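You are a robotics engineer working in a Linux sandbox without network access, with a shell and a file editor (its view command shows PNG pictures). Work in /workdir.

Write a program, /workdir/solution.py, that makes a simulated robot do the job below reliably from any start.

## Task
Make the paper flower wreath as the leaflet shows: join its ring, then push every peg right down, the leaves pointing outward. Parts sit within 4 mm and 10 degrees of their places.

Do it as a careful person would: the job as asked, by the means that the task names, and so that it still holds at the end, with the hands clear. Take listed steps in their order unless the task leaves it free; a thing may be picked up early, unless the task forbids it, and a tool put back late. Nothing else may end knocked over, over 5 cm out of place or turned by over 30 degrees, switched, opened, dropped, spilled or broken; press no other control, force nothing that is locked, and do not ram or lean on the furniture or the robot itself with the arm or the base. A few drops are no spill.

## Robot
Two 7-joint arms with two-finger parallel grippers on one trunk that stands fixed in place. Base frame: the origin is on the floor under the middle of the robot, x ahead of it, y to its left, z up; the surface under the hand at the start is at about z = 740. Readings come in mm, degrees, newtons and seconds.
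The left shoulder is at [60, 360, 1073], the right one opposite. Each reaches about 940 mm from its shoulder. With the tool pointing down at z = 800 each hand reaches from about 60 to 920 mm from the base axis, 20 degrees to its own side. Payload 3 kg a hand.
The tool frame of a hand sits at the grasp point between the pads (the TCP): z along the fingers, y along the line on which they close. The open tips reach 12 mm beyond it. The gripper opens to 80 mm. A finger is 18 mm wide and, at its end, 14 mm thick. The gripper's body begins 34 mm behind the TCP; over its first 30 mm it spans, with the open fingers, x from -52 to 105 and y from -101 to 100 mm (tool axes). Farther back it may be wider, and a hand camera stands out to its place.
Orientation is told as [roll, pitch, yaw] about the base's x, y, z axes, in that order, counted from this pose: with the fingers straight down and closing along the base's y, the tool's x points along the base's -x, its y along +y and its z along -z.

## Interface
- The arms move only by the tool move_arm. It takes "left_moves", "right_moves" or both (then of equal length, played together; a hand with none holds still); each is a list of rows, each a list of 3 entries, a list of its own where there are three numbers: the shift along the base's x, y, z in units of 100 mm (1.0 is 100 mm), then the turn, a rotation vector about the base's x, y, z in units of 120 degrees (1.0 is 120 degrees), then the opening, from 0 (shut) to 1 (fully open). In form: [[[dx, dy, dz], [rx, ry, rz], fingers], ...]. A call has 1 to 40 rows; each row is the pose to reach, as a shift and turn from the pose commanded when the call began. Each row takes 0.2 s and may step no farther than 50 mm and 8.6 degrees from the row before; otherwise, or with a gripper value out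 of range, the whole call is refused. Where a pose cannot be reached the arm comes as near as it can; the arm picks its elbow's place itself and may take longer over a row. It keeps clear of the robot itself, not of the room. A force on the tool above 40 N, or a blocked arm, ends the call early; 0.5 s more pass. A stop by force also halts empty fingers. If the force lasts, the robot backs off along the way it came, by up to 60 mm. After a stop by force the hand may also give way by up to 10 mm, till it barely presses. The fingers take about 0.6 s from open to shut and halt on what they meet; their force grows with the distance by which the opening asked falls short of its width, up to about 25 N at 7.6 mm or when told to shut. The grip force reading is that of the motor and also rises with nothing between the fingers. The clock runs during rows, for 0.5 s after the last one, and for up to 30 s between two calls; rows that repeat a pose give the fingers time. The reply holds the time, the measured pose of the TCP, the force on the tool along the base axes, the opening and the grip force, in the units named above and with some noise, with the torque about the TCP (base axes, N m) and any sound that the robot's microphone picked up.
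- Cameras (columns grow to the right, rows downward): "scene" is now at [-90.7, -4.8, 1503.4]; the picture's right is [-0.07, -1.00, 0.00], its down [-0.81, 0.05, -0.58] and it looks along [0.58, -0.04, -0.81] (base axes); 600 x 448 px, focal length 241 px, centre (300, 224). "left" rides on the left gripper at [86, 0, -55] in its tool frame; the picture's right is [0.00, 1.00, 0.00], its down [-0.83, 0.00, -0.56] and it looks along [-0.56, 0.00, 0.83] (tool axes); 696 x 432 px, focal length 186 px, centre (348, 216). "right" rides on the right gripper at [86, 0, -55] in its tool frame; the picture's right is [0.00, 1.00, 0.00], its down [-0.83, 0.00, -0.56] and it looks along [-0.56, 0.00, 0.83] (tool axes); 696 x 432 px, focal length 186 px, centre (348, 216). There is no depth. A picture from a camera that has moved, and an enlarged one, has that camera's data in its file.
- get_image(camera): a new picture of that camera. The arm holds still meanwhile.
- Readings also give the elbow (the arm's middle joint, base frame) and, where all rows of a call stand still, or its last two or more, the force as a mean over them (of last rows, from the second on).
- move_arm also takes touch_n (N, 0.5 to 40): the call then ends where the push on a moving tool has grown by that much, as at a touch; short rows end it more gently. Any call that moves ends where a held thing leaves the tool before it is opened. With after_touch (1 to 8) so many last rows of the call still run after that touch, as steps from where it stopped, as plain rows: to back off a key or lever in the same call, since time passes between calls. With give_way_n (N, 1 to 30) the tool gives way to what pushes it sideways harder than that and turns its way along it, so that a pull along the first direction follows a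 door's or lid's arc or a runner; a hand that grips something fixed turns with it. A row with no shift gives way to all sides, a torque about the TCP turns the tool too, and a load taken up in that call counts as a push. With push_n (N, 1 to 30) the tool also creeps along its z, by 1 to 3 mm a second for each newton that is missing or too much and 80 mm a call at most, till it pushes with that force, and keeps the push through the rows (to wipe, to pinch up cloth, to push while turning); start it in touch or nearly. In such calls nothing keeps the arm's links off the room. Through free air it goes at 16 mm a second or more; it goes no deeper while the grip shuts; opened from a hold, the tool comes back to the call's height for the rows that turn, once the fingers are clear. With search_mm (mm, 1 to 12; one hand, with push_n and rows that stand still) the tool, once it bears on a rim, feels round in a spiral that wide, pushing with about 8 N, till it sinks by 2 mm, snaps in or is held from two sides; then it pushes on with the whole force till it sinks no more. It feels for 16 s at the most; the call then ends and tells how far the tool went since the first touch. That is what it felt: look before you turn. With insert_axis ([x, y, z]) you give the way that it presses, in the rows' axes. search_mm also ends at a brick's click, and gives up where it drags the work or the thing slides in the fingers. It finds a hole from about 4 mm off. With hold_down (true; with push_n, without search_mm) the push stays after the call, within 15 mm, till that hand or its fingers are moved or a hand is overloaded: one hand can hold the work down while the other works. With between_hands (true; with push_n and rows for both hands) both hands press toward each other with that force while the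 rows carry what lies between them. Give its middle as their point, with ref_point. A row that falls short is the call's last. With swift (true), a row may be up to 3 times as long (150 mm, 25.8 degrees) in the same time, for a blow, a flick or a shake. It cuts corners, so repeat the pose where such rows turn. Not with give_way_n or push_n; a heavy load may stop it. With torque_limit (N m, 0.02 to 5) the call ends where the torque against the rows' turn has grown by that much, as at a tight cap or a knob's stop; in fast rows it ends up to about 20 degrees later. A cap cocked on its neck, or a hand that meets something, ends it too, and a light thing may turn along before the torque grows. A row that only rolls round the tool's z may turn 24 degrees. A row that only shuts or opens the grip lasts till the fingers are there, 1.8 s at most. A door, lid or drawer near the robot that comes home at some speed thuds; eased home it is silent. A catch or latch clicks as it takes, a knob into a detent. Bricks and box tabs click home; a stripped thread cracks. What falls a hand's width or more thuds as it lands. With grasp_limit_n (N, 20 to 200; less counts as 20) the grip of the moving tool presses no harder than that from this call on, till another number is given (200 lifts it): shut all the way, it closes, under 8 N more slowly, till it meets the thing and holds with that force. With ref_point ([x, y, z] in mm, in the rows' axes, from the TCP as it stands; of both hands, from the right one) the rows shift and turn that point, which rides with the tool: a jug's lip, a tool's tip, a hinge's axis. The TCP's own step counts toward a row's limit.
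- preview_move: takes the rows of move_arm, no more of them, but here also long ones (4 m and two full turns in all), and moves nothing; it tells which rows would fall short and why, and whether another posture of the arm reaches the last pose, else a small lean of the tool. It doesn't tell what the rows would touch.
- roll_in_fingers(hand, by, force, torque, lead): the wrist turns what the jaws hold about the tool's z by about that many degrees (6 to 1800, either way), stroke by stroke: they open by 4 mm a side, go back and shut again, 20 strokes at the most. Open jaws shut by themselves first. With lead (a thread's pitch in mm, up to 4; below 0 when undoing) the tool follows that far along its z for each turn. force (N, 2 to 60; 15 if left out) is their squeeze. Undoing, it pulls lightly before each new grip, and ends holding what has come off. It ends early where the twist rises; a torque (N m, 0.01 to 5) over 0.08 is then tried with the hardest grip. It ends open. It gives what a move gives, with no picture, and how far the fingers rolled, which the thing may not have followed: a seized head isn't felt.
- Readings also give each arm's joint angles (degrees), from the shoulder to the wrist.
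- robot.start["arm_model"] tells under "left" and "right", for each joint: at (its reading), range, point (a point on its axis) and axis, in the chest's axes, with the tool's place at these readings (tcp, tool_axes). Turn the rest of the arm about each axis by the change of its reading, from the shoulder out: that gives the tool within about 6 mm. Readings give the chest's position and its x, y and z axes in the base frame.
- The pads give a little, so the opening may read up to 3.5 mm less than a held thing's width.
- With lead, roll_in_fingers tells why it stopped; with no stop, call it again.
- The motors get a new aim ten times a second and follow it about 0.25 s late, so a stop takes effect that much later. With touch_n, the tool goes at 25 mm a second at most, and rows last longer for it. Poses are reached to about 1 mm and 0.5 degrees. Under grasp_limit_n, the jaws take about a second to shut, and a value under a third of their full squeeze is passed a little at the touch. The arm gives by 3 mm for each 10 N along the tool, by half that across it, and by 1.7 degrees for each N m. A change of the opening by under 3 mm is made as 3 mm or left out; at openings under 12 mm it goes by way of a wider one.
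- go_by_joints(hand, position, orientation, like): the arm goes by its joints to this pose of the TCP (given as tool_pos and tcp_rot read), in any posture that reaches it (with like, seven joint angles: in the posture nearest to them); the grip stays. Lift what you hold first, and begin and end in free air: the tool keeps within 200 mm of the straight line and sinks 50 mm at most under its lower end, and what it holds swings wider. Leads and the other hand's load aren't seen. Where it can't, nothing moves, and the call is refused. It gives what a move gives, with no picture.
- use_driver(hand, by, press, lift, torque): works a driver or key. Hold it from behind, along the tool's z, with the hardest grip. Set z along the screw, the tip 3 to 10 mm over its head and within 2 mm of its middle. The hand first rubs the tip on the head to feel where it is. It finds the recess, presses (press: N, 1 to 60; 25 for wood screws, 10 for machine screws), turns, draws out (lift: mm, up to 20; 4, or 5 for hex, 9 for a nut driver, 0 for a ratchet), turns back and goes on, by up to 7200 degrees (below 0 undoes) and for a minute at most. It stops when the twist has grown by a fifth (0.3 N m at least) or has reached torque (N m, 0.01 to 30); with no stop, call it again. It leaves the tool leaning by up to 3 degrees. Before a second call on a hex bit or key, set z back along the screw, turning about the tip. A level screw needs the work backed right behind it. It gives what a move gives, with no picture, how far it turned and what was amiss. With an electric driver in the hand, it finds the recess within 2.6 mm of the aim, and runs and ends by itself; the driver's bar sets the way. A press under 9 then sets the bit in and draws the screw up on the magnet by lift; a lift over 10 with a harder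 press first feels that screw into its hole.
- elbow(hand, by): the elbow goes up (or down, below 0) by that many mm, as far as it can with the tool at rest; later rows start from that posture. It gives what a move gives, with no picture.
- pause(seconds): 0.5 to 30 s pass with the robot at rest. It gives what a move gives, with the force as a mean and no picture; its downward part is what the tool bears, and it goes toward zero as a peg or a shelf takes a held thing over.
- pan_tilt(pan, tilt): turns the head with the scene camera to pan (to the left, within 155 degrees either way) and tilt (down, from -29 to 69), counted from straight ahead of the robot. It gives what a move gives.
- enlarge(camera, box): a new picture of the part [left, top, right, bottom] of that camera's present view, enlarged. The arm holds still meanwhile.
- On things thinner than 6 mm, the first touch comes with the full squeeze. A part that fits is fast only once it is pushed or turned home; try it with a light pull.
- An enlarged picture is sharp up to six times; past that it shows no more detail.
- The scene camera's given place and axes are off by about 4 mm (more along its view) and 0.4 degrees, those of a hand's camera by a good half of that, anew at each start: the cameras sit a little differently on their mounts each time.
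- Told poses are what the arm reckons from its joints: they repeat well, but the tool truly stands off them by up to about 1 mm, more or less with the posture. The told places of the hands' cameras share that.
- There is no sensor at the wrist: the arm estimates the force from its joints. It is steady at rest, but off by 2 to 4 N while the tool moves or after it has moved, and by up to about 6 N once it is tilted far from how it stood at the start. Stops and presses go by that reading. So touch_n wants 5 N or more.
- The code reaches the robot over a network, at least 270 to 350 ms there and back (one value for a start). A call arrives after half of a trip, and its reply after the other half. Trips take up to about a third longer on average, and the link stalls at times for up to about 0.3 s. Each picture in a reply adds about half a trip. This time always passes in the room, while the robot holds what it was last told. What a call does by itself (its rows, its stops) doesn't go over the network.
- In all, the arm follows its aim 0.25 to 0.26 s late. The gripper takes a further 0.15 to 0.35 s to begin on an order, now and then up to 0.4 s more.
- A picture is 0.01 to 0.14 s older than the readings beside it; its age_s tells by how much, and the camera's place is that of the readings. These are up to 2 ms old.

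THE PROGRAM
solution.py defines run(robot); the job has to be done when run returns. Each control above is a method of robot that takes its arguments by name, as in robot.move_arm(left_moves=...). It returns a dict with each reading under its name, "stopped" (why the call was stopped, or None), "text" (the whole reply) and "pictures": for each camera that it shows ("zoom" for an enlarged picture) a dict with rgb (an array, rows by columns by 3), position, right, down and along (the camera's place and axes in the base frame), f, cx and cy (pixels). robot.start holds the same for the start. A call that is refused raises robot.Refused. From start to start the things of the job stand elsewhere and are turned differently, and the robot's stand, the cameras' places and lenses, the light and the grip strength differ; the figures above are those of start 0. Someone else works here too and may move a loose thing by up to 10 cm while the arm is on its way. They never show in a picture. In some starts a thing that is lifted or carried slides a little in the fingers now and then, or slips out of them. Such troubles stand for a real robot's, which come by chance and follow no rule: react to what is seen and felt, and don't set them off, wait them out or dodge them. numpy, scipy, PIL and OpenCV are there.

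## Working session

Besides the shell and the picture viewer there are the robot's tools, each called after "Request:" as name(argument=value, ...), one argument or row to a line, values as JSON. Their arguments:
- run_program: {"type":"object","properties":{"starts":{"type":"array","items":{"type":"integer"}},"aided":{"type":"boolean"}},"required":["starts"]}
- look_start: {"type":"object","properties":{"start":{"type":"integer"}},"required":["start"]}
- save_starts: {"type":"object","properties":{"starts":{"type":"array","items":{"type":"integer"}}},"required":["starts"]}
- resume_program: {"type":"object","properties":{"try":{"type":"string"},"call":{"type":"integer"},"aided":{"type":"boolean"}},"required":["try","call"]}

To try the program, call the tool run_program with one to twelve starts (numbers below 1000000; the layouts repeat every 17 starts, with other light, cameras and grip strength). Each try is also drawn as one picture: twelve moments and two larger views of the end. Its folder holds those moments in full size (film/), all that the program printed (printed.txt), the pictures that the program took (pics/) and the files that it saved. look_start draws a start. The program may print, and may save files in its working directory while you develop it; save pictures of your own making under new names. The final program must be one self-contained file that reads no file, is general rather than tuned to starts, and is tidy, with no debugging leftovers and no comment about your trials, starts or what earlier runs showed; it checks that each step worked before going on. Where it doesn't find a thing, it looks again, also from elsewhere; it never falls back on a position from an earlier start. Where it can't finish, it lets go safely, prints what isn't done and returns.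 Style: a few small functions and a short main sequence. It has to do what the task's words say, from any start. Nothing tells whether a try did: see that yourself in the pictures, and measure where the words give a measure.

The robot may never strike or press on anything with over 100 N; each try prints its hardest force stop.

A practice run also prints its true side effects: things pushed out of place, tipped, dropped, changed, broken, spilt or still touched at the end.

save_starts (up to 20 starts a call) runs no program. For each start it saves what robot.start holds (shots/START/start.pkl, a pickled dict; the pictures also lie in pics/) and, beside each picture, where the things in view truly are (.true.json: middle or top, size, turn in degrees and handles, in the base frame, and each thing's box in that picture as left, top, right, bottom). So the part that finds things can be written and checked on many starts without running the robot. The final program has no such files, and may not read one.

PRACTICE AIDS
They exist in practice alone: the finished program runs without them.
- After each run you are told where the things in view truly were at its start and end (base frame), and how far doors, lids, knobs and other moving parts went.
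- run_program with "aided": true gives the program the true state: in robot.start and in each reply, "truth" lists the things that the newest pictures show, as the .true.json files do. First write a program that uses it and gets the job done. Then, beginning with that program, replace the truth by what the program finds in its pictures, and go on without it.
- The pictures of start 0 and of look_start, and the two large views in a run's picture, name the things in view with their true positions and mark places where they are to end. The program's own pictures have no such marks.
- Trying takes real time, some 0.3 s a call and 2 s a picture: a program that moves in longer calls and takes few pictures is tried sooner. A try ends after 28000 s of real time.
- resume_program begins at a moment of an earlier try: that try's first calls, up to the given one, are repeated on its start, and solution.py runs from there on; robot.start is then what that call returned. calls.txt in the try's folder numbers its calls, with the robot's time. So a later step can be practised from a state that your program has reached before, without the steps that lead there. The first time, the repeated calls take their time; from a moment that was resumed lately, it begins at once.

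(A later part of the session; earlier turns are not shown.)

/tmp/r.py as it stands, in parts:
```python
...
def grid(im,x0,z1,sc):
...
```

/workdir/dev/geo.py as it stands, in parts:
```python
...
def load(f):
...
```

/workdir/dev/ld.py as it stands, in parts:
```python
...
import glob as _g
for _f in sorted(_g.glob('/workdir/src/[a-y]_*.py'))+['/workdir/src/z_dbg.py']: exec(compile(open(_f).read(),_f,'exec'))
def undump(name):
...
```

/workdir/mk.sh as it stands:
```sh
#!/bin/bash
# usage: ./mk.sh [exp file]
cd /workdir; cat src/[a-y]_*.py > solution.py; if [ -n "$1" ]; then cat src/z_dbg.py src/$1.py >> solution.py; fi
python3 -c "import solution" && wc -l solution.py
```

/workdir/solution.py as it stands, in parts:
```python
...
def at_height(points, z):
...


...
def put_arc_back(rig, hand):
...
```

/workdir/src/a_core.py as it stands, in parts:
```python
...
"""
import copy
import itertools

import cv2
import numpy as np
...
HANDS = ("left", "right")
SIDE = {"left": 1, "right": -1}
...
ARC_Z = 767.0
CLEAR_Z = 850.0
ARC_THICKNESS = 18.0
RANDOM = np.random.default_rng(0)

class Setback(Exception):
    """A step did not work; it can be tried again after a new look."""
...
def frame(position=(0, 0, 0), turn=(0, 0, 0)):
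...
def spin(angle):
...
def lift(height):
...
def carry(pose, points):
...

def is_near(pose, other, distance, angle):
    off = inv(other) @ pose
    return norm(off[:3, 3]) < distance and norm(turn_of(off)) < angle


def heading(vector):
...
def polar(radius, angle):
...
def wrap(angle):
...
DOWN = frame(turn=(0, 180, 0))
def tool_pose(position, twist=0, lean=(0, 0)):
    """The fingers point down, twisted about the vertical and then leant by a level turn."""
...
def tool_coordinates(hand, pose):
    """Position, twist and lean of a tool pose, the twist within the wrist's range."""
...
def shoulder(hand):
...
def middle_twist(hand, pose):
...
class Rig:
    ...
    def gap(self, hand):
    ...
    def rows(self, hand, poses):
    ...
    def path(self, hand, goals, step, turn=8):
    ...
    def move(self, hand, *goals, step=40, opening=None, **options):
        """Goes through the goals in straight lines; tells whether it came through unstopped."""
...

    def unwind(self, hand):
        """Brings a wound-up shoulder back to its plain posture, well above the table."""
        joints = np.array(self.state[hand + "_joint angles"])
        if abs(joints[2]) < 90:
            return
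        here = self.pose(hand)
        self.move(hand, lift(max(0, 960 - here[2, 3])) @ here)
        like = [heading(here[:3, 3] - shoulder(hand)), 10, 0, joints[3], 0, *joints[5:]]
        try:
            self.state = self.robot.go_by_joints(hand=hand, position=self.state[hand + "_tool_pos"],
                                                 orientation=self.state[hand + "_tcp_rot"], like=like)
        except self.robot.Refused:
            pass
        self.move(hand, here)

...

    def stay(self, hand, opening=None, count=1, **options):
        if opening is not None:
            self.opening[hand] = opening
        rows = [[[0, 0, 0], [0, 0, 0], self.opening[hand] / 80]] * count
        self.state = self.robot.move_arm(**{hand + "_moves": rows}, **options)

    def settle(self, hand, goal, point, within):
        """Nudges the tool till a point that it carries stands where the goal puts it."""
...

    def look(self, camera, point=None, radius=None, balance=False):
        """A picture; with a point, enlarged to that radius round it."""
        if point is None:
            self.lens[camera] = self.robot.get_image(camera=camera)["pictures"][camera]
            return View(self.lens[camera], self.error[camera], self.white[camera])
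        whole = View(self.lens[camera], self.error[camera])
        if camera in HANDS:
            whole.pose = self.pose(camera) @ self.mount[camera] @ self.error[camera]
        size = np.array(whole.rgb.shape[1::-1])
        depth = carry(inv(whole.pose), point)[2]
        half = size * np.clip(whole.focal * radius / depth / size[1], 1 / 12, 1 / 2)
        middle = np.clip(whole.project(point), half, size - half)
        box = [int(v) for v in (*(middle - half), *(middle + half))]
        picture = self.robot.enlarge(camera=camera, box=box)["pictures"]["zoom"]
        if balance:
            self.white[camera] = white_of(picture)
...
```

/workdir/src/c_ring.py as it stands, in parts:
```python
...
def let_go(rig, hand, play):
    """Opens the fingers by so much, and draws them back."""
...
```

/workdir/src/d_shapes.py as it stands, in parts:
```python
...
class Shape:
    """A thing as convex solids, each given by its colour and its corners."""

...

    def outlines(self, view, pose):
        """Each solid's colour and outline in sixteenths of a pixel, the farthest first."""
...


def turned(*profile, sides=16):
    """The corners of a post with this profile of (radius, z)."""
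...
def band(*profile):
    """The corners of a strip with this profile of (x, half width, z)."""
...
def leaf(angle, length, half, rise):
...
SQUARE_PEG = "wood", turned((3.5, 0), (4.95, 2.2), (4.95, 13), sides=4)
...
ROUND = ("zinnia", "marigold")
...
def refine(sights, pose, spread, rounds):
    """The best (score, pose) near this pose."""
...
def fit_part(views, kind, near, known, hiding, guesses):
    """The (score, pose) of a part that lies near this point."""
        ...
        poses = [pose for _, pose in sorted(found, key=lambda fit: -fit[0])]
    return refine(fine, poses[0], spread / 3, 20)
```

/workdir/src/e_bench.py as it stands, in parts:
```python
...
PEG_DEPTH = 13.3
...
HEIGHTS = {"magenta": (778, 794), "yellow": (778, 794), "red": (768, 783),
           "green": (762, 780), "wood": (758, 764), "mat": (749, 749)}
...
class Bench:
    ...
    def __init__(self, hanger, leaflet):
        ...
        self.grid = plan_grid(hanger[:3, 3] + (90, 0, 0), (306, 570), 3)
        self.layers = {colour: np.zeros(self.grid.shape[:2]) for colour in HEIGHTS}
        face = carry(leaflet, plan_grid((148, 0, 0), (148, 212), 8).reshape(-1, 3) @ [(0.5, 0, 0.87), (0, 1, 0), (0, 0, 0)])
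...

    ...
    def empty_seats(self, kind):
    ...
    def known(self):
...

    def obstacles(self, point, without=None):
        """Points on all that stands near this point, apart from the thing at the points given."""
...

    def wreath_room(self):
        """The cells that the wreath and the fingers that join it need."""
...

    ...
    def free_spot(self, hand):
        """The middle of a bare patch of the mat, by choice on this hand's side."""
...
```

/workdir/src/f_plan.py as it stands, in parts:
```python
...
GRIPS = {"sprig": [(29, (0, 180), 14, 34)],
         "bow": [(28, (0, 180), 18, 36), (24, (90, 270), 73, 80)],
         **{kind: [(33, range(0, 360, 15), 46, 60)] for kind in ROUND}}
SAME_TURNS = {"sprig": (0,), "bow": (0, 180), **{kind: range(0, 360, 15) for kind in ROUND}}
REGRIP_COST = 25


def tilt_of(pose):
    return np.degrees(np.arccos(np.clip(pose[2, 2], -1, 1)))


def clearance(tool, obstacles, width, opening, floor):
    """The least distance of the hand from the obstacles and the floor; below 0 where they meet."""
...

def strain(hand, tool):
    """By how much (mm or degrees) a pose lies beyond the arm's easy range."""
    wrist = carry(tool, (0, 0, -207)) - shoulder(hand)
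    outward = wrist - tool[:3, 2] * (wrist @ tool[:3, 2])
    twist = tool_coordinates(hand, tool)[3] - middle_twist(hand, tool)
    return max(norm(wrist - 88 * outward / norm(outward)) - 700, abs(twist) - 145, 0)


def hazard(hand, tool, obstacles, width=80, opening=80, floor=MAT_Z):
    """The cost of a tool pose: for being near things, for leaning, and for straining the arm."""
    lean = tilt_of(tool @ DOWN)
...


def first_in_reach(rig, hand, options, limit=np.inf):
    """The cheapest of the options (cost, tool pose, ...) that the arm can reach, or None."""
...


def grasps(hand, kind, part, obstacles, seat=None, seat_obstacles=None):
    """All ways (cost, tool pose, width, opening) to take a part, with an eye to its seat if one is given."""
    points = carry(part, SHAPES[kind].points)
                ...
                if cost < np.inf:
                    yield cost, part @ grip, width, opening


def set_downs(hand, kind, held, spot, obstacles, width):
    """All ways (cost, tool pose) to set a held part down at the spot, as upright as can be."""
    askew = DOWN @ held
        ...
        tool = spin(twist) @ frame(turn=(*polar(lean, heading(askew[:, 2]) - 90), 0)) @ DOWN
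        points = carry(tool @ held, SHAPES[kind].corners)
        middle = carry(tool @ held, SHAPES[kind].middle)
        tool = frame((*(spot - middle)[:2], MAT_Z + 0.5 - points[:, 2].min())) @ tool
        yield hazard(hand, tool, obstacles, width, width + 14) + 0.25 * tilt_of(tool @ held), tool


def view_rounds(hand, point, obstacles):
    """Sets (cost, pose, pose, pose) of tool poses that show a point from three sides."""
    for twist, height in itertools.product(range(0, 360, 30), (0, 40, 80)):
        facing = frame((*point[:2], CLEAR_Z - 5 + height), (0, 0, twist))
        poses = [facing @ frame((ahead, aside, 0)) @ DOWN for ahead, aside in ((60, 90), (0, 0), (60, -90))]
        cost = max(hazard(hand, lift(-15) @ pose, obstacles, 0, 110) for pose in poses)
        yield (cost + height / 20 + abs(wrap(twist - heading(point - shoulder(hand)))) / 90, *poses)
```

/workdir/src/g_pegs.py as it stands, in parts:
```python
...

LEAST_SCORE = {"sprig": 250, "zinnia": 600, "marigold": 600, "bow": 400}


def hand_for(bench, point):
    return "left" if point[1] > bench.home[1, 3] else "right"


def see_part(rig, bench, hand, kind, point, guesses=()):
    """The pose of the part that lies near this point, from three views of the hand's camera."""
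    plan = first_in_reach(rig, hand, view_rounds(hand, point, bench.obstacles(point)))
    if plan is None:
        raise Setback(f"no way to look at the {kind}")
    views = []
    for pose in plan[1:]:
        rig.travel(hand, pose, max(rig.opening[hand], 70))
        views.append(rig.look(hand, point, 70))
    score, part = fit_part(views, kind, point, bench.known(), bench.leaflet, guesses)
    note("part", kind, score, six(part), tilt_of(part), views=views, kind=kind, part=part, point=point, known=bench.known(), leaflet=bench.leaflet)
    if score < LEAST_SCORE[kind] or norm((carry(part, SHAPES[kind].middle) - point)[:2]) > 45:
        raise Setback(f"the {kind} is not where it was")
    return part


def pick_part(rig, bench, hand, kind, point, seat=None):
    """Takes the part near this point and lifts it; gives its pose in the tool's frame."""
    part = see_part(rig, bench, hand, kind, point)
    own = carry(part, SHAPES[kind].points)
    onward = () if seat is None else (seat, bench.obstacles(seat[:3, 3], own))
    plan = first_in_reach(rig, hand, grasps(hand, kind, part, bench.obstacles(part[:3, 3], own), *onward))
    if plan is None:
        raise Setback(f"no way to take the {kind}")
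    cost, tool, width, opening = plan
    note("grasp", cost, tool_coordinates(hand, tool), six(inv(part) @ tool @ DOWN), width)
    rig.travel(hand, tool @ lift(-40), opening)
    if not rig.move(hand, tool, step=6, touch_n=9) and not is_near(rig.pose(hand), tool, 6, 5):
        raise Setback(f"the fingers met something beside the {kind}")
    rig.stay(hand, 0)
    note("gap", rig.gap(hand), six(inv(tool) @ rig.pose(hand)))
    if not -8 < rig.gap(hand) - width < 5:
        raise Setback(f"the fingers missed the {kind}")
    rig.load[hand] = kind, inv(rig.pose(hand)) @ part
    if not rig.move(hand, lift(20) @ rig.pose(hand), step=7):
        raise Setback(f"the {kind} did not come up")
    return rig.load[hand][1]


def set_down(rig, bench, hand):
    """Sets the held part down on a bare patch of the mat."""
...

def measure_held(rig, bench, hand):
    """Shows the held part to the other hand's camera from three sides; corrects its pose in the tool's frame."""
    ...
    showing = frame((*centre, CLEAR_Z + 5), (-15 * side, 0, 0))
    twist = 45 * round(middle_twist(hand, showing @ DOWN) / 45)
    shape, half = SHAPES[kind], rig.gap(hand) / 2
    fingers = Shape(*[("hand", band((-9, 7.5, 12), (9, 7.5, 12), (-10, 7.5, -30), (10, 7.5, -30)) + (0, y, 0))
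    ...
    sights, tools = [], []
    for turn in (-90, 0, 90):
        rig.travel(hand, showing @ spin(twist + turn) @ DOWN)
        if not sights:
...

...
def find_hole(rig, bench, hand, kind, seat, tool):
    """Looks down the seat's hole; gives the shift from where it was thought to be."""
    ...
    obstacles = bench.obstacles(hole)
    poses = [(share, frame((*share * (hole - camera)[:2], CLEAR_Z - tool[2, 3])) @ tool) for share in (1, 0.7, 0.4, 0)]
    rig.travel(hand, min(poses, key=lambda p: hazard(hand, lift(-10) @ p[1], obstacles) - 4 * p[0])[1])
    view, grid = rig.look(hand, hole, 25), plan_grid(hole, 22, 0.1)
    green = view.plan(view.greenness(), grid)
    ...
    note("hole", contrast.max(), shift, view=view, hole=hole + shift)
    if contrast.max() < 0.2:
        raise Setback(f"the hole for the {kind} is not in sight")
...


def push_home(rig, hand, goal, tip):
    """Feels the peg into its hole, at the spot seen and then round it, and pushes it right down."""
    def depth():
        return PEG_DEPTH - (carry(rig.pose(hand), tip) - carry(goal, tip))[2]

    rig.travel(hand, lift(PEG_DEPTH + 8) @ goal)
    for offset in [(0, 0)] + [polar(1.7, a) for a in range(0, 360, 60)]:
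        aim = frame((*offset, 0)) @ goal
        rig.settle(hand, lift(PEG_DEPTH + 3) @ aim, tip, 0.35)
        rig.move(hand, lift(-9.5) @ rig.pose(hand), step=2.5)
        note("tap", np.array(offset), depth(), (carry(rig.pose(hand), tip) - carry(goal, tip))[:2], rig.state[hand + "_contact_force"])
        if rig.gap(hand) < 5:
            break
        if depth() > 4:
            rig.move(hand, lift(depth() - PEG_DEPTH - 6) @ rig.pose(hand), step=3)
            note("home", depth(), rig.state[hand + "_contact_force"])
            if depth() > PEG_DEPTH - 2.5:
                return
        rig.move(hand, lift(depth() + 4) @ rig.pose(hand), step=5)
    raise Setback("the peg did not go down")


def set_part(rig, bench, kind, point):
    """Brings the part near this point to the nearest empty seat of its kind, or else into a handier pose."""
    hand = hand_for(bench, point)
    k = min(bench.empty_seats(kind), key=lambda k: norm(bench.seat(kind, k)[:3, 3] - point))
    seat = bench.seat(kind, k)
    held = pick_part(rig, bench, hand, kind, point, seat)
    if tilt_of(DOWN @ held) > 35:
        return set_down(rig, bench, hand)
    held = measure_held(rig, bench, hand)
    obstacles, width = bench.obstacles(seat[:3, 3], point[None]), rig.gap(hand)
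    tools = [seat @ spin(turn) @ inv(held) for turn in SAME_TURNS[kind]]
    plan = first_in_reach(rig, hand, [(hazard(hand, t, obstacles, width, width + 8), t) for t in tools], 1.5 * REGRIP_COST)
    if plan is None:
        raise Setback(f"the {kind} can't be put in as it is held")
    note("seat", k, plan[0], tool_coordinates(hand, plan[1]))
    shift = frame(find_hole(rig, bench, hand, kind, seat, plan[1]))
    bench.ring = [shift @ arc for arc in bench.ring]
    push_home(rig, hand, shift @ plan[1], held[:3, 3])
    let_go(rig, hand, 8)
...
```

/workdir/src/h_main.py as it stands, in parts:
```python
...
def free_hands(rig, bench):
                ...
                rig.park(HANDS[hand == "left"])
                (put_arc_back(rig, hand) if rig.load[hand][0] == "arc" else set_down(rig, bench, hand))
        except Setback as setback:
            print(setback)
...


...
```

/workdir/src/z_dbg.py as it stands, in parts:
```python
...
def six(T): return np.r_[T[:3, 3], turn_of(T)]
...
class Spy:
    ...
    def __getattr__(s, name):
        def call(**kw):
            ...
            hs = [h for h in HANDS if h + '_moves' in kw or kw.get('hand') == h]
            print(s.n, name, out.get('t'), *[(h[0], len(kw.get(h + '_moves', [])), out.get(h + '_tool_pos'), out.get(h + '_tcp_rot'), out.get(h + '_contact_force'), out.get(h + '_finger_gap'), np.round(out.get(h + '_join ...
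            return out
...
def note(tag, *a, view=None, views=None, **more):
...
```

```bash
cd /workdir; python3 - <<'EOF'
def sub(p,*pairs):
    s=open(p).read()
    for a,b in pairs:
        assert s.count(a)==1,(p,a,s.count(a))
        s=s.replace(a,b)
    open(p,'w').write(s)
def between(p,a,b,new):
    s=open(p).read(); i=s.index(a); j=s.index(b,i) if b else len(s); open(p,'w').write(s[:i]+new+s[j:])
open('dev/ed.py','w').write('''def sub(p,*pairs):
    p='/workdir/src/'+p; s=open(p).read()
    for a,b in pairs:
        assert s.count(a)==1,(p,a,s.count(a))
        s=s.replace(a,b)
    open(p,'w').write(s)
def between(p,a,b,new):
    p='/workdir/src/'+p; s=open(p).read(); i=s.index(a); j=s.index(b,i) if b else len(s); open(p,'w').write(s[:i]+new+s[j:])
''')
between('src/a_core.py','    def unwind(','    def stay(','''    def ease_arm(self, hand):
        """Raises an elbow that has swung out, and undoes a wound-up shoulder well above the table."""
        here = self.pose(hand)
        azimuth = heading(carry(here, (0, 0, -207)) - shoulder(hand))
        if abs((self.state[hand + "_elbow"] - shoulder(hand))[:2] @ polar(1, azimuth + 90)) > 90:
            self.state = self.robot.elbow(hand=hand, by=200)
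        joints = self.state[hand + "_joint angles"]
        if abs(joints[2]) > 100:
            self.move(hand, lift(max(0, 960 - here[2, 3])) @ here)
            with contextlib.suppress(self.robot.Refused):
                self.state = self.robot.go_by_joints(
                    hand=hand, position=self.state[hand + "_tool_pos"], orientation=self.state[hand + "_tcp_rot"],
                    like=[-SIDE[hand] * azimuth, 10, 0, joints[3], 0, *joints[5:]])
            self.move(hand, here)

    def route(self, hand, goal):
        """The corners of the way to above the goal: up, and across on the near side of the leaflet."""
        ends = [lift(max(0, CLEAR_Z - pose[2, 3])) @ pose for pose in (self.pose(hand), goal)]
        if is_near(*ends, 200, 20):
            return ends
        detour = [frame((min(0, self.safe_x - pose[0, 3]), 0, 0)) @ pose for pose in ends if pose[2, 3] < REST_Z - 20]
        return ends[0], *detour, ends[1]

    def can_reach(self, hand, goals):
        poses = list(self.path(hand, (*self.route(hand, goals[0]), *goals), 200, 30))
        reply = self.robot.preview_move(**{hand + "_moves": self.rows(hand, poses)})
        note("preview", reply["text"][:200]) if "every row is in reach" not in reply["text"] else None
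        return "every row is in reach" in reply["text"]

    def travel(self, hand, goal, opening=None):
        """Up, across and down to the goal."""
        through = self.move(hand, *self.route(hand, goal), opening=opening)
        self.ease_arm(hand)
        if through and not is_near(self.pose(hand), goal, 1.5, 1):
            through = self.move(hand, goal, step=20)
        if not (through and is_near(self.pose(hand), goal, 4, 3)):
            raise Setback(f"the {hand} hand did not get to {goal[:3, 3].round()}")

    def park(self, *hands):
        """Takes hands up and aside, out of the head's view."""
        for hand in hands:
            rest = tool_pose((690, 360 * SIDE[hand], REST_Z))
            if not is_near(self.pose(hand), rest, 10, 10):
                self.move(hand, *self.route(hand, rest), step=48)
                self.ease_arm(hand)

''')
sub('src/a_core.py',('import copy\n','import contextlib\nimport copy\n'),('CLEAR_Z = 850.0\n','CLEAR_Z = 850.0\nREST_Z = 1080.0\n'),
 ('import itertools\n','import itertools\nfrom collections import namedtuple\n'),
 ('''    def look(self, camera''','''    def shows(self, hand, tool, point):
        """Whether the hand's camera has the point well inside its picture from this pose."""
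        right, down, along = carry(inv(tool @ self.mount[hand]), point)
        return abs(right) < 1.5 * along and -0.95 * along < down < 0.6 * along

    def look(self, camera'''))
between('src/d_shapes.py','    """A thing as convex','    def outlines','''    """A thing as convex solids, each given by its colour and its corners, and the bulk that it takes up besides."""

    def __init__(self, *solids, bulk=()):
        self.colours = [colour for colour, _ in solids]
        solids = [np.array(corners, float) for _, corners in solids]
        self.corners, self.bounds = np.vstack(solids), np.cumsum([0, *map(len, solids)])
        self.middles = np.array([corners.mean(0) for corners in solids])
        self.middle = self.middles[0]
        chords = np.vstack([np.linspace(c, c[:, None], 9).reshape(-1, 3) for c in (*bulk, *solids)])
        self.points = chords[np.unique(chords // 6, axis=0, return_index=True)[1]]

''')
between('src/d_shapes.py','LOOP =','    "arc":','''HEAD = turned((23, 21), (23, 44))
LOOP = (7, 7, 17), (18, 9.3, 15.3), (30.3, 12.1, 17.8), (36.5, 12.6, 22), (31.5, 12.3, 30.3), (26, 10.3, 34), (7, 6, 28.5)
SHAPES = {
    "sprig": Shape(leaf(0, 61, 14, 2), leaf(30, 47, 11, 1), leaf(-30, 47, 11, 1),
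                   ("green", turned((6, 13), (6, 21))), SQUARE_PEG,
                   ("white", turned((5.5, 20), (7.5, 23), (7.5, 29), (3, 33.5), sides=8))),
    "zinnia": Shape(("magenta", turned((12, 20.5), (24, 23), (22.3, 30), (18.2, 36), (11.6, 40.3))),
                    ("yellow", turned((7, 40), (6.5, 43), (3, 44.5), sides=8)), CALYX, ROUND_PEG, bulk=[HEAD]),
    "marigold": Shape(("yellow", turned((14, 21), (25.5, 22.5), (25, 27), (21.7, 34), (14.4, 42), (10, 43))),
                      CALYX, ROUND_PEG, bulk=[HEAD]),
    "bow": Shape(("red", band((-7.3, 8, 13), (7.3, 8, 13), (-7.3, 8, 31), (7.3, 8, 31))), SQUARE_PEG,
                 *[("red", band(a, b) * (side, 1, 1)) for a, b in zip(LOOP, LOOP[1:]) for side in (1, -1)]),
''')
sub('src/d_shapes.py',('''    return refine(fine, poses[0], spread / 3, 20)
''','''    score, pose = refine(fine, poses[0], spread / 3, 20)
    if kind in ROUND and tilt_of(pose) < 15:
        pose = frame(carry(pose, shape.middle) - shape.middle)
    return score, pose
'''))
sub('src/f_plan.py',('''def tilt_of(pose):
    return np.degrees(np.arccos(np.clip(pose[2, 2], -1, 1)))


''',''),('(28, (0, 180), 18, 36)','(30, (0, 180), 18, 36)'),('(24, (90, 270), 73, 80)','(25, (90, 270), 73, 80)'),
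('REGRIP_COST = 25\n','REGRIP_COST = 25\nPlan = namedtuple("Plan", "cost poses width opening", defaults=(None, None))\n'))
sub('src/a_core.py',('''def is_near(''','''def tilt_of(pose):
    return np.degrees(np.arccos(np.clip(pose[2, 2], -1, 1)))


def is_near('''))
between('src/f_plan.py','def strain','def hazard','''def strain(hand, tool):
    """By how much (mm or degrees) a pose lies beyond the arm's easy range."""
    flange = carry(tool, (0, 0, -207)) - shoulder(hand)
    outward = flange - tool[:3, 2] * (flange @ tool[:3, 2])
    wrist = flange - 88 * outward / norm(outward)
    twist = tool_coordinates(hand, tool)[3] - middle_twist(hand, tool)
    return max(norm(wrist) - 700, 230 - norm(wrist[:2]), abs(twist) - 145, 0)


''')
between('src/f_plan.py','def first_in_reach','def grasps','''def best_plan(rig, hand, plans, purpose, limit=100):
    """The cheapest of the plans whose poses the arm can reach; after setbacks, chance has a say."""
    tried = []
    for plan in sorted(plans, key=lambda plan: plan.cost + rig.setbacks * RANDOM.exponential()):
        if plan.cost < limit and len(tried) < 12 and not any(is_near(plan.poses[0], pose, 10, 12) for pose in tried):
            if rig.can_reach(hand, plan.poses):
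                return plan
            tried.append(plan.poses[0])
    raise Setback(f"no way to {purpose}")


def hand_for(rig, point, *onward):
    """The hand that has these points best within its reach; after setbacks, chance has a say."""
    def bother(hand):
        spans = norm((np.array([point, *onward]) - shoulder(hand))[:, :2], axis=1)
        return (np.maximum(340 - spans, spans - 740).clip(0).sum() + 0.1 * spans[0]
                + 15 * rig.setbacks * RANDOM.exponential())

    return min(HANDS, key=bother)


''')
sub('src/f_plan.py',('All ways (cost, tool pose, width, opening) to take','All ways to take'),('All ways (cost, tool pose) to set','All ways to set'),
('yield cost, part @ grip, width, opening','yield Plan(cost, (part @ grip @ lift(-40), part @ grip), width, opening)'),
('''        points = carry(tool @ held, SHAPES[kind].corners)''','''        points = carry(tool @ held, SHAPES[kind].points)'''),
('MAT_Z + 0.5 - points','MAT_Z - points'),
('yield hazard(hand, tool, obstacles, width, width + 14) + 0.25 * tilt_of(tool @ held), tool','yield Plan(hazard(hand, tool, obstacles, width, width + 14) + 0.25 * tilt_of(tool @ held), [tool])'))
between('src/f_plan.py','def view_rounds',None,'''def view_rounds(hand, point, obstacles):
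    """All ways to show a point to the hand's camera from three sides."""
    for twist, back, height in itertools.product(range(0, 360, 30), (0, 50, 100), (0, 40, 80)):
        facing = frame((*point[:2], CLEAR_Z + height), (0, 0, twist))
        poses = [facing @ frame((ahead - back, aside, 0)) @ DOWN for ahead, aside in ((60, 90), (0, 0), (60, -90))]
        cost = max(hazard(hand, lift(-15) @ pose, obstacles, 0, 110) for pose in poses)
        yield Plan(cost + height / 20 + back / 100 + abs(wrap(twist - heading(point - shoulder(hand)))) / 90, poses)
''')
between('src/g_pegs.py','def hand_for','def measure_held','''def see_part(rig, bench, hand, kind, point, guesses=()):
    """The pose of the part that lies near this point, from three views of the hand's camera."""
    views = []
    for pose in best_plan(rig, hand, view_rounds(hand, point, bench.obstacles(point)), f"look at the {kind}").poses:
        rig.travel(hand, pose, 80)
        views.append(rig.look(hand, point, 70))
    score, part = fit_part(views, kind, point, bench.known(), bench.leaflet, guesses)
    note("part", hand, kind, score, six(part), tilt_of(part), views=views, kind=kind, part=part, point=point, known=bench.known(), leaflet=bench.leaflet)
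    if score < LEAST_SCORE[kind] or norm((carry(part, SHAPES[kind].middle) - point)[:2]) > 45:
        raise Setback(f"the {kind} is not where it was")
    return part


def pick_part(rig, bench, hand, kind, point, seat=None):
    """Takes the part near this point and lifts it; gives its pose in the tool's frame."""
    part = see_part(rig, bench, hand, kind, point)
    own = carry(part, SHAPES[kind].points)
    onward = () if seat is None else (seat, bench.obstacles(seat[:3, 3], own))
    plan = best_plan(rig, hand, grasps(hand, kind, part, bench.obstacles(part[:3, 3], own), *onward), f"take the {kind}")
    before, tool = plan.poses
    note("grasp", plan.cost, tool_coordinates(hand, tool), six(inv(part) @ tool @ DOWN), plan.width)
    rig.travel(hand, before, plan.opening)
    if not rig.move(hand, tool, step=6, touch_n=9) and not is_near(rig.pose(hand), tool, 6, 5):
        raise Setback(f"the fingers met something beside the {kind}")
    rig.stay(hand, 0, grasp_limit_n=GENTLE_GRIP)
    note("gap", rig.gap(hand), rig.state[hand + "_gripper_force"], six(inv(tool) @ rig.pose(hand)))
    if not -6 < rig.gap(hand) - plan.width < 5:
        raise Setback(f"the fingers missed the {kind}")
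    rig.load[hand] = kind, inv(rig.pose(hand)) @ part
    if not rig.move(hand, lift(20) @ rig.pose(hand), step=7):
        raise Setback(f"the {kind} did not come up")
    return rig.load[hand][1]


def set_down(rig, bench, hand):
    """Sets the held part down on a bare patch of the mat."""
    kind, held = rig.load[hand]
    spot = bench.free_spot(hand)
    plans = set_downs(hand, kind, held, spot, bench.obstacles(spot), rig.gap(hand))
    tool, = best_plan(rig, hand, plans, f"set the {kind} down", np.inf).poses
    note("set_down", spot, tool_coordinates(hand, tool), tilt_of(tool @ held))
    rig.travel(hand, lift(15) @ tool)
    rig.move(hand, lift(-1) @ tool, step=3, touch_n=13)
    let_go(rig, hand, 14)


''')
sub('src/g_pegs.py',('"bow": 400}\n','"bow": 400}\nGENTLE_GRIP = 20\n'),
('''    twist = 45 * round(middle_twist(hand, showing @ DOWN) / 45)
''',''),
('''    for turn in (-90, 0, 90):
        rig.travel(hand, showing @ spin(twist + turn) @ DOWN)''','''    for turn in (-120, 0, 120) if half > 30 else (-90, 0, 90):
        rig.travel(hand, showing @ spin(turn - 90 * side) @ DOWN)'''),
('''    poses = [(share, frame((*share * (hole - camera)[:2], CLEAR_Z - tool[2, 3])) @ tool) for share in (1, 0.7, 0.4, 0)]
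    rig.travel(hand, min(poses, key=lambda p: hazard(hand, lift(-10) @ p[1], obstacles) - 4 * p[0])[1])
''','''    poses = {share: frame((*share * (hole - camera)[:2], CLEAR_Z - tool[2, 3])) @ tool for share in np.linspace(0, 1, 6)}
    plans = [Plan(hazard(hand, lift(-10) @ pose, obstacles) + 4 * (1 - share), [pose])
             for share, pose in poses.items() if rig.shows(hand, pose, hole)]
    rig.travel(hand, *best_plan(rig, hand, plans, f"look at the hole for the {kind}").poses)
'''),
('contrast.max() < 0.2:','contrast.max() < 0.3:'))
between('src/g_pegs.py','def push_home',None,'''def push_home(rig, hand, goal, tip):
    """Feels the peg into its hole, at the spot seen and then round it; tells whether it went right down."""
    def depth():
        return PEG_DEPTH - (carry(rig.pose(hand), tip) - carry(goal, tip))[2]

    rig.travel(hand, lift(PEG_DEPTH + 8) @ goal)
    for offset in [(0, 0)] + [polar(1.7, a) for a in range(0, 360, 60)]:
        aim = frame((*offset, 0)) @ goal
        rig.settle(hand, lift(PEG_DEPTH + 3) @ aim, tip, 0.35)
        rig.move(hand, lift(-9.5) @ rig.pose(hand), step=2.5)
        note("tap", np.array(offset), depth(), (carry(rig.pose(hand), tip) - carry(goal, tip))[:2], rig.state[hand + "_contact_force"])
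        if rig.gap(hand) < 5:
            raise Setback("the part has slipped out")
        if depth() > 4:
            rig.move(hand, lift(depth() - PEG_DEPTH - 6) @ rig.pose(hand), step=3)
            note("home", depth(), rig.state[hand + "_contact_force"])
            if depth() > PEG_DEPTH - 2.5:
                return True
        rig.move(hand, lift(depth() + 4) @ rig.pose(hand), step=5)
    return False


def insert_held(rig, bench, hand, k):
    """Puts the held part's peg into that seat; tells whether it went right down."""
    kind, held, width = rig.load[hand][0], measure_held(rig, bench, hand), rig.gap(hand)
    seat = bench.seat(kind, k)
    obstacles = bench.obstacles(seat[:3, 3])
    tools = [seat @ spin(turn) @ inv(held) for turn in SAME_TURNS[kind]]
    plan = best_plan(rig, hand, [Plan(hazard(hand, tool, obstacles, width, width + 8), [tool]) for tool in tools],
                     f"put the {kind} in as it is held", 1.5 * REGRIP_COST)
    note("seat", k, plan.cost, tool_coordinates(hand, plan.poses[0]))
    shift = frame(find_hole(rig, bench, hand, kind, seat, *plan.poses))
    bench.ring = [shift @ arc for arc in bench.ring]
    return push_home(rig, hand, shift @ plan.poses[0], held[:3, 3])


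def set_part(rig, bench, kind, point):
    """Brings the part near this point to the nearest empty seat of its kind, or else into a handier pose."""
    k = min(bench.empty_seats(kind), key=lambda k: norm(bench.seat(kind, k)[:3, 3] - point))
    hand = hand_for(rig, point, bench.seat(kind, k)[:3, 3])
    held = pick_part(rig, bench, hand, kind, point, bench.seat(kind, k))
    if tilt_of(DOWN @ held) > 35:
        return set_down(rig, bench, hand)
    if not any(insert_held(rig, bench, hand, k) for _ in range(2)):
        raise Setback(f"the {kind}'s peg did not go down")
    let_go(rig, hand, 8)
    seat = bench.seat(kind, k)
    part = see_part(rig, bench, hand, kind, carry(seat, SHAPES[kind].middle), [seat])
    note("check", six(inv(seat) @ part))
    if not any(is_near(part @ lift(22), seat @ spin(turn) @ lift(22), 5, 16) for turn in SAME_TURNS[kind]):
        raise Setback(f"the {kind} does not sit right")
    bench.placed.add((kind, k))


''')
sub('src/h_main.py',('hand = hand_for(bench, point)','hand = hand_for(rig, point)'))
sub('src/c_ring.py',('rig.stay(hand, 0)','rig.stay(hand, 0, grasp_limit_n=200)'))
sub('src/z_dbg.py',("out.get(h + '_finger_gap'), np.round","out.get(h + '_finger_gap'), out.get(h + '_gripper_force'), out.get(h + '_elbow'), np.round"))
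EOF
./mk.sh exp0; python3 - <<'EOF'
exec(open('/workdir/dev/ld.py').read())
for k,s in SHAPES.items(): print(k,s.middle,len(s.points),s.points.min(0),s.points.max(0))
EOF
```

```text
1243 solution.py
sprig [34.16  0.   15.8 ] 121 [ -7.5  -23.59   0.  ] [66.   23.93 33.5 ]
zinnia [ 0.    0.   29.96] 314 [-23. -23.   0.] [24. 24. 44.]
marigold [ 0.    0.   31.58] 348 [-25.5 -25.5   0. ] [25.5 25.5 44. ]
bow [ 0.  0. 22.] 180 [-36.5 -12.6   0. ] [36.5 12.6 34. ]
arc [ 65.37 -59.9   -9.  ] 561 [ 41.94 -87.55 -18.  ] [112.65  87.55   0.  ]
hanger [ 65.37 -59.9   -9.  ] 664 [ 41.94 -87.55 -18.  ] [153.6   87.55   0.  ]
leaflet [ 74.    0.  128.5] 45 [   0. -210.    0.] [148. 210. 257.]
```

```bash
cd /workdir; python3 - <<'EOF'
exec(open('dev/ed.py').read())
between('e_bench.py','    def obstacles','    def wreath_room','''    def forget(self, points):
        """Takes the loose part at these points off the map."""
        apart = cKDTree(points[:, :2]).query(self.grid[..., :2], distance_upper_bound=20)[0] > 13
        for colour in ("magenta", "yellow", "red", "green"):
            self.layers[colour] &= apart

    def obstacles(self, point):
        """Points on all that stands near this point."""
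        cloud = [self.leaflet_points] + [carry(pose, shape.points) for shape, pose in self.known()]
        for colour, (_, top) in HEIGHTS.items():
            cells = self.grid[::2, ::2, :2][self.layers[colour][::2, ::2]]
            cloud += [at_height(cells, z) for z in range(top, 748, -18)]
        cloud = np.vstack(cloud)
        return cloud[norm((cloud - point)[:, :2], axis=1) < np.where(cloud[:, 2] > 750, 150 + (cloud[:, 2] - 750), 60)]

''')
sub('e_bench.py',('np.zeros(self.grid.shape[:2]) for','np.zeros(self.grid.shape[:2], bool) for'))
sub('g_pegs.py',('''    own = carry(part, SHAPES[kind].points)
    onward = () if seat is None else (seat, bench.obstacles(seat[:3, 3], own))
''','''    bench.forget(carry(part, SHAPES[kind].points))
    onward = () if seat is None else (seat, bench.obstacles(seat[:3, 3]))
'''),('bench.obstacles(part[:3, 3], own)','bench.obstacles(part[:3, 3])'))
sub('h_main.py',('''                (put_arc_back(rig, hand) if rig.load[hand][0] == "arc" else set_down(rig, bench, hand))
''','''                if rig.load[hand][0] == "arc":
                    put_arc_back(rig, hand)
                else:
                    set_down(rig, bench, hand)
'''))
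EOF
./mk.sh exp0; python3 -m pyflakes solution.py 2>/dev/null | head
```

```text
1250 solution.py
```

Request:
run_program(
  starts=[0,2,3,6],
)

```text
start 0: the program ran to its end; ended at 1293 s after 783 calls; force stops 0; side effects: none; picture: runs/020_start0/film.png
truly, at the start (base frame, mm): wreath arc middle [325.0, -320.0, 758.0], turned -90.0 degrees; wreath arc middle [400.0, -320.0, 758.0], turned -90.0 degrees; wreath arc middle [475.0, -320.0, 758.0], turned -90.0 degrees; leaf sprig middle [571.0, 356.0, 764.0], turned 101.0 degrees; leaf sprig middle [660.0, 307.0, 749.0], turned 176.0 degrees; leaf sprig middle [621.0, -183.0, 754.0], turned -25.0 degrees; leaf sprig middle [580.0, -438.0, 754.0], turned -175.0 degrees; paper zinnia middle [325.0, 340.0, 772.0], turned -90.0 degrees; paper marigold middle [325.0, 262.0, 772.0], turned -90.0 degrees; paper zinnia middle [403.0, 340.0, 772.0], turned -90.0 degrees; paper marigold middle [325.0, 184.0, 772.0], turned -90.0 degrees; paper zinnia middle [403.0, 184.0, 772.0], turned -90.0 degrees; paper marigold middle [403.0, 262.0, 772.0], turned -90.0 degrees; paper zinnia middle [481.0, 262.0, 772.0], turned -90.0 degrees; paper marigold middle [300.0, 71.0, 771.0], turned -49.0 degrees; ribbon bow middle [487.0, 381.0, 766.0], turned -107.0 degrees
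truly, at the end (base frame, mm): wreath arc middle [452.0, -104.0, 758.0], turned -180.0 degrees; wreath arc middle [378.0, -21.0, 758.0], turned 90.0 degrees; wreath arc middle [460.0, 51.0, 758.0], turned 0.0 degrees; leaf sprig middle [371.0, 59.0, 769.0], turned 135.0 degrees; leaf sprig middle [540.0, 59.0, 769.0], turned 45.0 degrees; leaf sprig middle [541.0, -110.0, 770.0], turned -45.0 degrees; leaf sprig middle [371.0, -110.0, 769.0], turned -135.0 degrees; paper zinnia middle [426.0, -110.0, 776.0], turned -19.0 degrees; paper marigold middle [487.0, -111.0, 776.0], turned 19.0 degrees; paper zinnia middle [541.0, -56.0, 776.0], turned -95.0 degrees; paper marigold middle [372.0, -56.0, 776.0], turned -55.0 degrees; paper zinnia middle [486.0, 59.0, 776.0], turned -126.0 degrees; paper marigold middle [540.0, 5.0, 776.0], turned -159.0 degrees; paper zinnia middle [371.0, 5.0, 776.0], turned 99.0 degrees; paper marigold middle [425.0, 58.0, 776.0], turned 123.0 degrees; ribbon bow middle [591.0, -26.0, 771.0], turned 90.0 degrees
Trying again: no way to put the sprig in as it is held.
The wreath is done.

start 2: the program ran to its end; ended at 1629 s after 1018 calls; force stops 0; side effects: none; picture: runs/020_start2/film.png
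truly, at the start (base frame, mm): wreath arc middle [325.0, -170.0, 758.0], turned -90.0 degrees; wreath arc middle [400.0, -170.0, 758.0], turned -90.0 degrees; wreath arc middle [475.0, -170.0, 758.0], turned -90.0 degrees; leaf sprig middle [580.0, 441.0, 758.0], turned 21.0 degrees; leaf sprig middle [788.0, 394.0, 749.0], turned 60.0 degrees; leaf sprig middle [621.0, -101.0, 753.0], turned 113.0 degrees; leaf sprig middle [609.0, -232.0, 758.0], turned 75.0 degrees; paper zinnia middle [325.0, 490.0, 772.0], turned -90.0 degrees; paper marigold middle [325.0, 412.0, 772.0], turned -90.0 degrees; paper zinnia middle [403.0, 490.0, 772.0], turned -90.0 degrees; paper marigold middle [311.0, 34.0, 771.0], turned 41.0 degrees; paper zinnia middle [294.0, 169.0, 771.0], turned 76.0 degrees; paper marigold middle [403.0, 412.0, 772.0], turned -90.0 degrees; paper zinnia middle [316.0, 279.0, 771.0], turned -115.0 degrees; paper marigold middle [441.0, 338.0, 771.0], turned 26.0 degrees; ribbon bow middle [480.0, 529.0, 766.0], turned -16.0 degrees
truly, at the end (base frame, mm): wreath arc middle [453.0, 52.0, 758.0], turned -177.0 degrees; wreath arc middle [377.0, 130.0, 758.0], turned 92.0 degrees; wreath arc middle [456.0, 207.0, 758.0], turned 3.0 degrees; leaf sprig middle [536.0, 217.0, 770.0], turned 47.0 degrees; leaf sprig middle [367.0, 210.0, 769.0], turned 138.0 degrees; leaf sprig middle [373.0, 42.0, 770.0], turned -133.0 degrees; leaf sprig middle [542.0, 50.0, 770.0], turned -42.0 degrees; paper zinnia middle [427.0, 44.0, 776.0], turned -137.0 degrees; paper marigold middle [489.0, 47.0, 776.0], turned 6.0 degrees; paper zinnia middle [540.0, 103.0, 776.0], turned 99.0 degrees; paper marigold middle [372.0, 95.0, 776.0], turned -39.0 degrees; paper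 zinnia middle [370.0, 156.0, 776.0], turned -36.0 degrees; paper marigold middle [537.0, 164.0, 776.0], turned -94.0 degrees; paper zinnia middle [482.0, 215.0, 776.0], turned -16.0 degrees; paper marigold middle [421.0, 212.0, 776.0], turned -144.0 degrees; ribbon bow middle [480.0, 529.0, 766.0], turned -16.0 degrees
Trying again: the right hand did not get to [457. 125. 855.].
Trying again: no way to put the sprig in as it is held.
Trying again: no way to put the sprig in as it is held.
the right hand did not get to [490. -91. 794.]
Trying again: the marigold does not sit right.
Trying again: no loose marigold is in sight.
Trying again: no loose marigold is in sight.
Trying again: no loose marigold is in sight.
Trying again: no loose marigold is in sight.
Trying again: no loose marigold is in sight.
Trying again: no loose marigold is in sight.
Trying again: no loose marigold is in sight.
Not in place: marigold, bow

start 3: the program ran to its end; ended at 619 s after 382 calls; force stops 0; side effects: none; picture: runs/020_start3/film.png
truly, at the start (base frame, mm): wreath arc middle [375.0, -270.0, 758.0], turned -90.0 degrees; wreath arc middle [450.0, -270.0, 758.0], turned -90.0 degrees; wreath arc middle [525.0, -270.0, 758.0], turned -90.0 degrees; leaf sprig middle [693.0, 346.0, 749.0], turned 84.0 degrees; leaf sprig middle [672.0, 232.0, 753.0], turned 114.0 degrees; leaf sprig middle [619.0, -188.0, 764.0], turned -11.0 degrees; leaf sprig middle [654.0, -316.0, 761.0], turned 167.0 degrees; paper zinnia middle [377.0, 487.0, 762.0], turned -141.0 degrees; paper marigold middle [355.0, 322.0, 771.0], turned -54.0 degrees; paper zinnia middle [453.0, 390.0, 772.0], turned -90.0 degrees; paper marigold middle [417.0, 28.0, 771.0], turned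 -132.0 degrees; paper zinnia middle [392.0, 142.0, 771.0], turned 128.0 degrees; paper marigold middle [453.0, 312.0, 772.0], turned -90.0 degrees; paper zinnia middle [531.0, 312.0, 772.0], turned -90.0 degrees; paper marigold middle [531.0, 234.0, 772.0], turned -90.0 degrees; ribbon bow middle [375.0, 234.0, 768.0], turned -67.0 degrees
truly, at the end (base frame, mm): wreath arc middle [439.0, -282.0, 758.0], turned -93.0 degrees; wreath arc middle [426.0, 31.0, 758.0], turned 89.0 degrees; wreath arc middle [509.0, 103.0, 758.0], turned 0.0 degrees; leaf sprig middle [693.0, 346.0, 749.0], turned 84.0 degrees; leaf sprig middle [672.0, 232.0, 753.0], turned 114.0 degrees; leaf sprig middle [619.0, -188.0, 764.0], turned -11.0 degrees; leaf sprig middle [654.0, -316.0, 761.0], turned 167.0 degrees; paper zinnia middle [377.0, 487.0, 762.0], turned -141.0 degrees; paper marigold middle [355.0, 322.0, 771.0], turned -54.0 degrees; paper zinnia middle [453.0, 390.0, 772.0], turned -90.0 degrees; paper marigold middle [369.0, 167.0, 771.0], turned 123.0 degrees; paper zinnia middle [613.0, 191.0, 771.0], turned 97.0 degrees; paper marigold middle [453.0, 312.0, 772.0], turned -90.0 degrees; paper zinnia middle [531.0, 312.0, 772.0], turned -90.0 degrees; paper marigold middle [531.0, 234.0, 772.0], turned -90.0 degrees; ribbon bow middle [375.0, 234.0, 768.0], turned -68.0 degrees
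Trying again: lost sight of the joint.
Trying again: the arc is not where it was.
Trying again: lost sight of the joint.
Trying again: lost sight of the joint.
Trying again: lost sight of the joint.
Trying again: lost sight of the joint.
Trying again: lost sight of the joint.
Trying again: lost sight of the joint.
Not in place: arc, sprig, sprig, sprig, sprig, zinnia, zinnia, zinnia, zinnia, marigold, marigold, marigold, marigold, bow

start 6: the program ran to its end; ended at 728 s after 439 calls; force stops 0; side effects: none; picture: runs/020_start6/film.png
truly, at the start (base frame, mm): wreath arc middle [525.0, -319.0, 758.0], turned -90.0 degrees; wreath arc middle [600.0, -320.0, 758.0], turned -90.0 degrees; wreath arc middle [675.0, -320.0, 758.0], turned -90.0 degrees; leaf sprig middle [772.0, 317.0, 765.0], turned -90.0 degrees; leaf sprig middle [764.0, 129.0, 758.0], turned -19.0 degrees; leaf sprig middle [790.0, -191.0, 758.0], turned 38.0 degrees; leaf sprig middle [806.0, -355.0, 758.0], turned 65.0 degrees; paper zinnia middle [494.0, 335.0, 771.0], turned 149.0 degrees; paper marigold middle [525.0, 262.0, 772.0], turned -90.0 degrees; paper zinnia middle [603.0, 340.0, 772.0], turned -90.0 degrees; paper marigold middle [622.0, -112.0, 771.0], turned 72.0 degrees; paper zinnia middle [511.0, -61.0, 771.0], turned -101.0 degrees; paper marigold middle [603.0, 262.0, 772.0], turned -90.0 degrees; paper zinnia middle [681.0, 262.0, 772.0], turned -90.0 degrees; paper marigold middle [534.0, 75.0, 771.0], turned -123.0 degrees; ribbon bow middle [726.0, 365.0, 760.0], turned 92.0 degrees
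truly, at the end (base frame, mm): wreath arc middle [528.0, -320.0, 758.0], turned -91.0 degrees; wreath arc middle [575.0, -14.0, 758.0], turned 88.0 degrees; wreath arc middle [660.0, 55.0, 758.0], turned -2.0 degrees; leaf sprig middle [772.0, 317.0, 765.0], turned -90.0 degrees; leaf sprig middle [764.0, 129.0, 758.0], turned -19.0 degrees; leaf sprig middle [790.0, -191.0, 758.0], turned 38.0 degrees; leaf sprig middle [807.0, -355.0, 757.0], turned 65.0 degrees; paper zinnia middle [494.0, 335.0, 771.0], turned 149.0 degrees; paper marigold middle [525.0, 262.0, 772.0], turned -90.0 degrees; paper zinnia middle [603.0, 340.0, 772.0], turned -90.0 degrees; paper marigold middle [721.0, -189.0, 771.0], turned 87.0 degrees; paper zinnia middle [571.0, -193.0, 771.0], turned 89.0 degrees; paper marigold middle [603.0, 262.0, 772.0], turned -90.0 degrees; paper zinnia middle [681.0, 262.0, 772.0], turned -90.0 degrees; paper marigold middle [753.0, 182.0, 771.0], turned 147.0 degrees; ribbon bow middle [726.0, 365.0, 760.0], turned 92.0 degrees
Trying again: the fingers missed the zinnia.
Trying again: lost sight of the joint.
Trying again: lost sight of the joint.
Trying again: lost sight of the joint.
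Trying again: lost sight of the joint.
Trying again: lost sight of the joint.
Trying again: lost sight of the joint.
Trying again: lost sight of the joint.
Trying again: lost sight of the joint.
Not in place: arc, sprig, sprig, sprig, sprig, zinnia, zinnia, zinnia, zinnia, marigold, marigold, marigold, marigold, bow
```

```bash
cd /workdir; cut -c1-150 runs/020_start3/log.txt | grep -v survey | sed -n 1,75p
```

```text
1 c14 cal left 755 [505.39  24.78 767.22  -0.     0.     0.07] [ 1.88  2.58  2.69 -0.21 -0.04 -0.24]
2 c23 cal right 680 [504.99  25.61 768.1    0.     0.    -0.09] [ 0.03  0.77 -3.28 -0.03  0.07 -0.02]
4 c34 part left zinnia 1684.02 [392.23 141.99 747.95   0.     0.     0.  ] 0.0
5 c35 grasp 0.01 [392.23 141.99 780.95  45.     0.    -0.  ] [ 0.  0. 33.  0. -0. 45.] 46
6 c39 gap 45.8 19.7 [-0.27  0.31  0.05  0.2   0.1  -0.1 ]
7 c41 set_down [612.99 190.61 768.1 ] [613.17 190.98 781.95  15.    -0.22   0.04] 0.0
9 c57 part left marigold 2350.64 [417.41  27.93 748.81   0.     0.     0.  ] 0.0
10 c58 grasp 0.01 [417.41  27.93 781.81   0.     0.    -0.  ] [ 0.  0. 33.  0. -0.  0.] 46
11 c62 gap 45.3 19.4 [-0.19 -0.13 -0.09 -0.3   0.   -0.2 ]
12 c64 set_down [369.99 166.61 768.1 ] [ 369.82  166.47  782.09 -105.     -0.08   -0.29] 0.0
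14 c76 see_arc 194 [ 447.86 -264.43  767.81   -0.04   -0.18   -0.05]
15 c76 ends [-307.2  -288.94   -0.02]
16 c82 tap 0 46 76 [-11.06  10.79  26.27] [-0.09 -0.29 -0.11]
17 c94 tap 1 69 55 [-0.05  0.09 15.36] [-0.05 -0.21 -0.02]
18 c100 see_arc 177 [504.35  26.52 767.97   0.28  -0.1   89.82]
19 c100 ends [0.32 0.77 0.19]
21 c108 see_arc 193 [ 372.99 -264.53  767.91    0.01   -0.13   -0.04]
22 c108 ends [-323.79  266.12    1.44]
23 c115 tap 0 46 73 [-8.78 10.56 25.46] [ 0.26  0.2  -0.01]
24 c122 tap 1 66 64 [ 0.21  0.14 15.89] [ 0.19  0.24 -0.02]
25 c128 see_arc 178 [503.26  25.58 767.66   0.67  -0.01 179.22]
26 c128 ends [0.11 0.32 0.22]
28 c136 see_arc 176 [505.02  25.52 767.75   0.06  -0.03  -0.14]
29 c139 see_arc 196 [ 298.03 -264.45  767.98    0.06   -0.07   -0.02]
30 c139 ends [240.73 181.01  -0.67] [  -2.89 -262.02    0.67]
31 c145 tap 0 34 81 [-10.61   8.99  26.16] [0.23 0.23 0.04]
32 c145 SETBACK lost sight of the joint None
34 c161 see_arc 180 [505.05  25.7  768.09   0.04  -0.02  -0.14]
35 c164 see_arc 8 [ 328.47 -256.16  770.24    0.28    1.33  -21.64]
36 c164 SETBACK the arc is not where it was None
38 c173 see_arc 182 [504.93  25.85 767.67  -0.06  -0.08  -0.17]
39 c176 see_arc 203 [ 358.15 -272.05  768.05    0.03   -0.06   -3.51]
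40 c176 ends [203.68 224.64  -0.16] [  46.58 -219.67    0.34]
41 c182 tap 0 32 78 [-11.39   9.24  27.87] [ 0.03  4.54 -0.12]
42 c182 SETBACK lost sight of the joint None
44 c208 see_arc 178 [505.05  25.92 767.61  -0.06  -0.09  -0.19]
45 c211 see_arc 197 [ 359.87 -271.27  768.1     0.     -0.04   -3.42]
46 c211 ends [201.71 225.08  -0.1 ] [  46.97 -217.94    0.41]
47 c217 tap 0 36 77 [-11.58   8.26  26.17] [ 0.16 -0.02  0.17]
48 c217 SETBACK lost sight of the joint None
50 c244 see_arc 178 [505.09  25.94 767.69  -0.03  -0.12  -0.22]
51 c247 see_arc 197 [ 360.18 -271.2   767.89   -0.02   -0.07   -3.52]
52 c247 ends [201.57 225.24  -0.25] [  47.38 -217.63    0.32]
53 c253 tap 0 34 78 [-11.44   9.16  26.46] [-0.21  0.48 -0.12]
54 c253 SETBACK lost sight of the joint None
56 c279 see_arc 180 [505.21  25.89 767.67  -0.05  -0.07  -0.21]
57 c282 see_arc 203 [ 360.9  -272.    767.97    0.01   -0.06   -3.47]
58 c282 ends [201.43 226.31  -0.21] [  48.24 -217.63    0.25]
59 c288 tap 0 36 77 [-11.45   8.22  26.65] [ 0.1   0.32 -0.23]
60 c288 SETBACK lost sight of the joint None
62 c314 see_arc 184 [505.16  25.62 767.68  -0.06  -0.07  -0.21]
63 c317 see_arc 204 [ 361.25 -271.9   768.02    0.02   -0.05   -3.59]
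64 c317 ends [201.27 226.44  -0.18] [  48.37 -217.07    0.23]
65 c323 tap 0 35 78 [-10.09   8.52  27.03] [-0.11  2.72 -0.09]
66 c323 SETBACK lost sight of the joint None
68 c350 see_arc 182 [505.04  25.67 767.62  -0.05  -0.12  -0.19]
69 c353 see_arc 198 [ 362.09 -272.98  767.97    0.02   -0.06   -3.01]
70 c353 ends [200.38 227.76  -0.2 ] [  48.87 -217.14    0.38]
71 c359 tap 0 32 78 [-10.89   9.83  26.88] [-0.14  0.18 -0.16]
72 c359 SETBACK lost sight of the joint None
```

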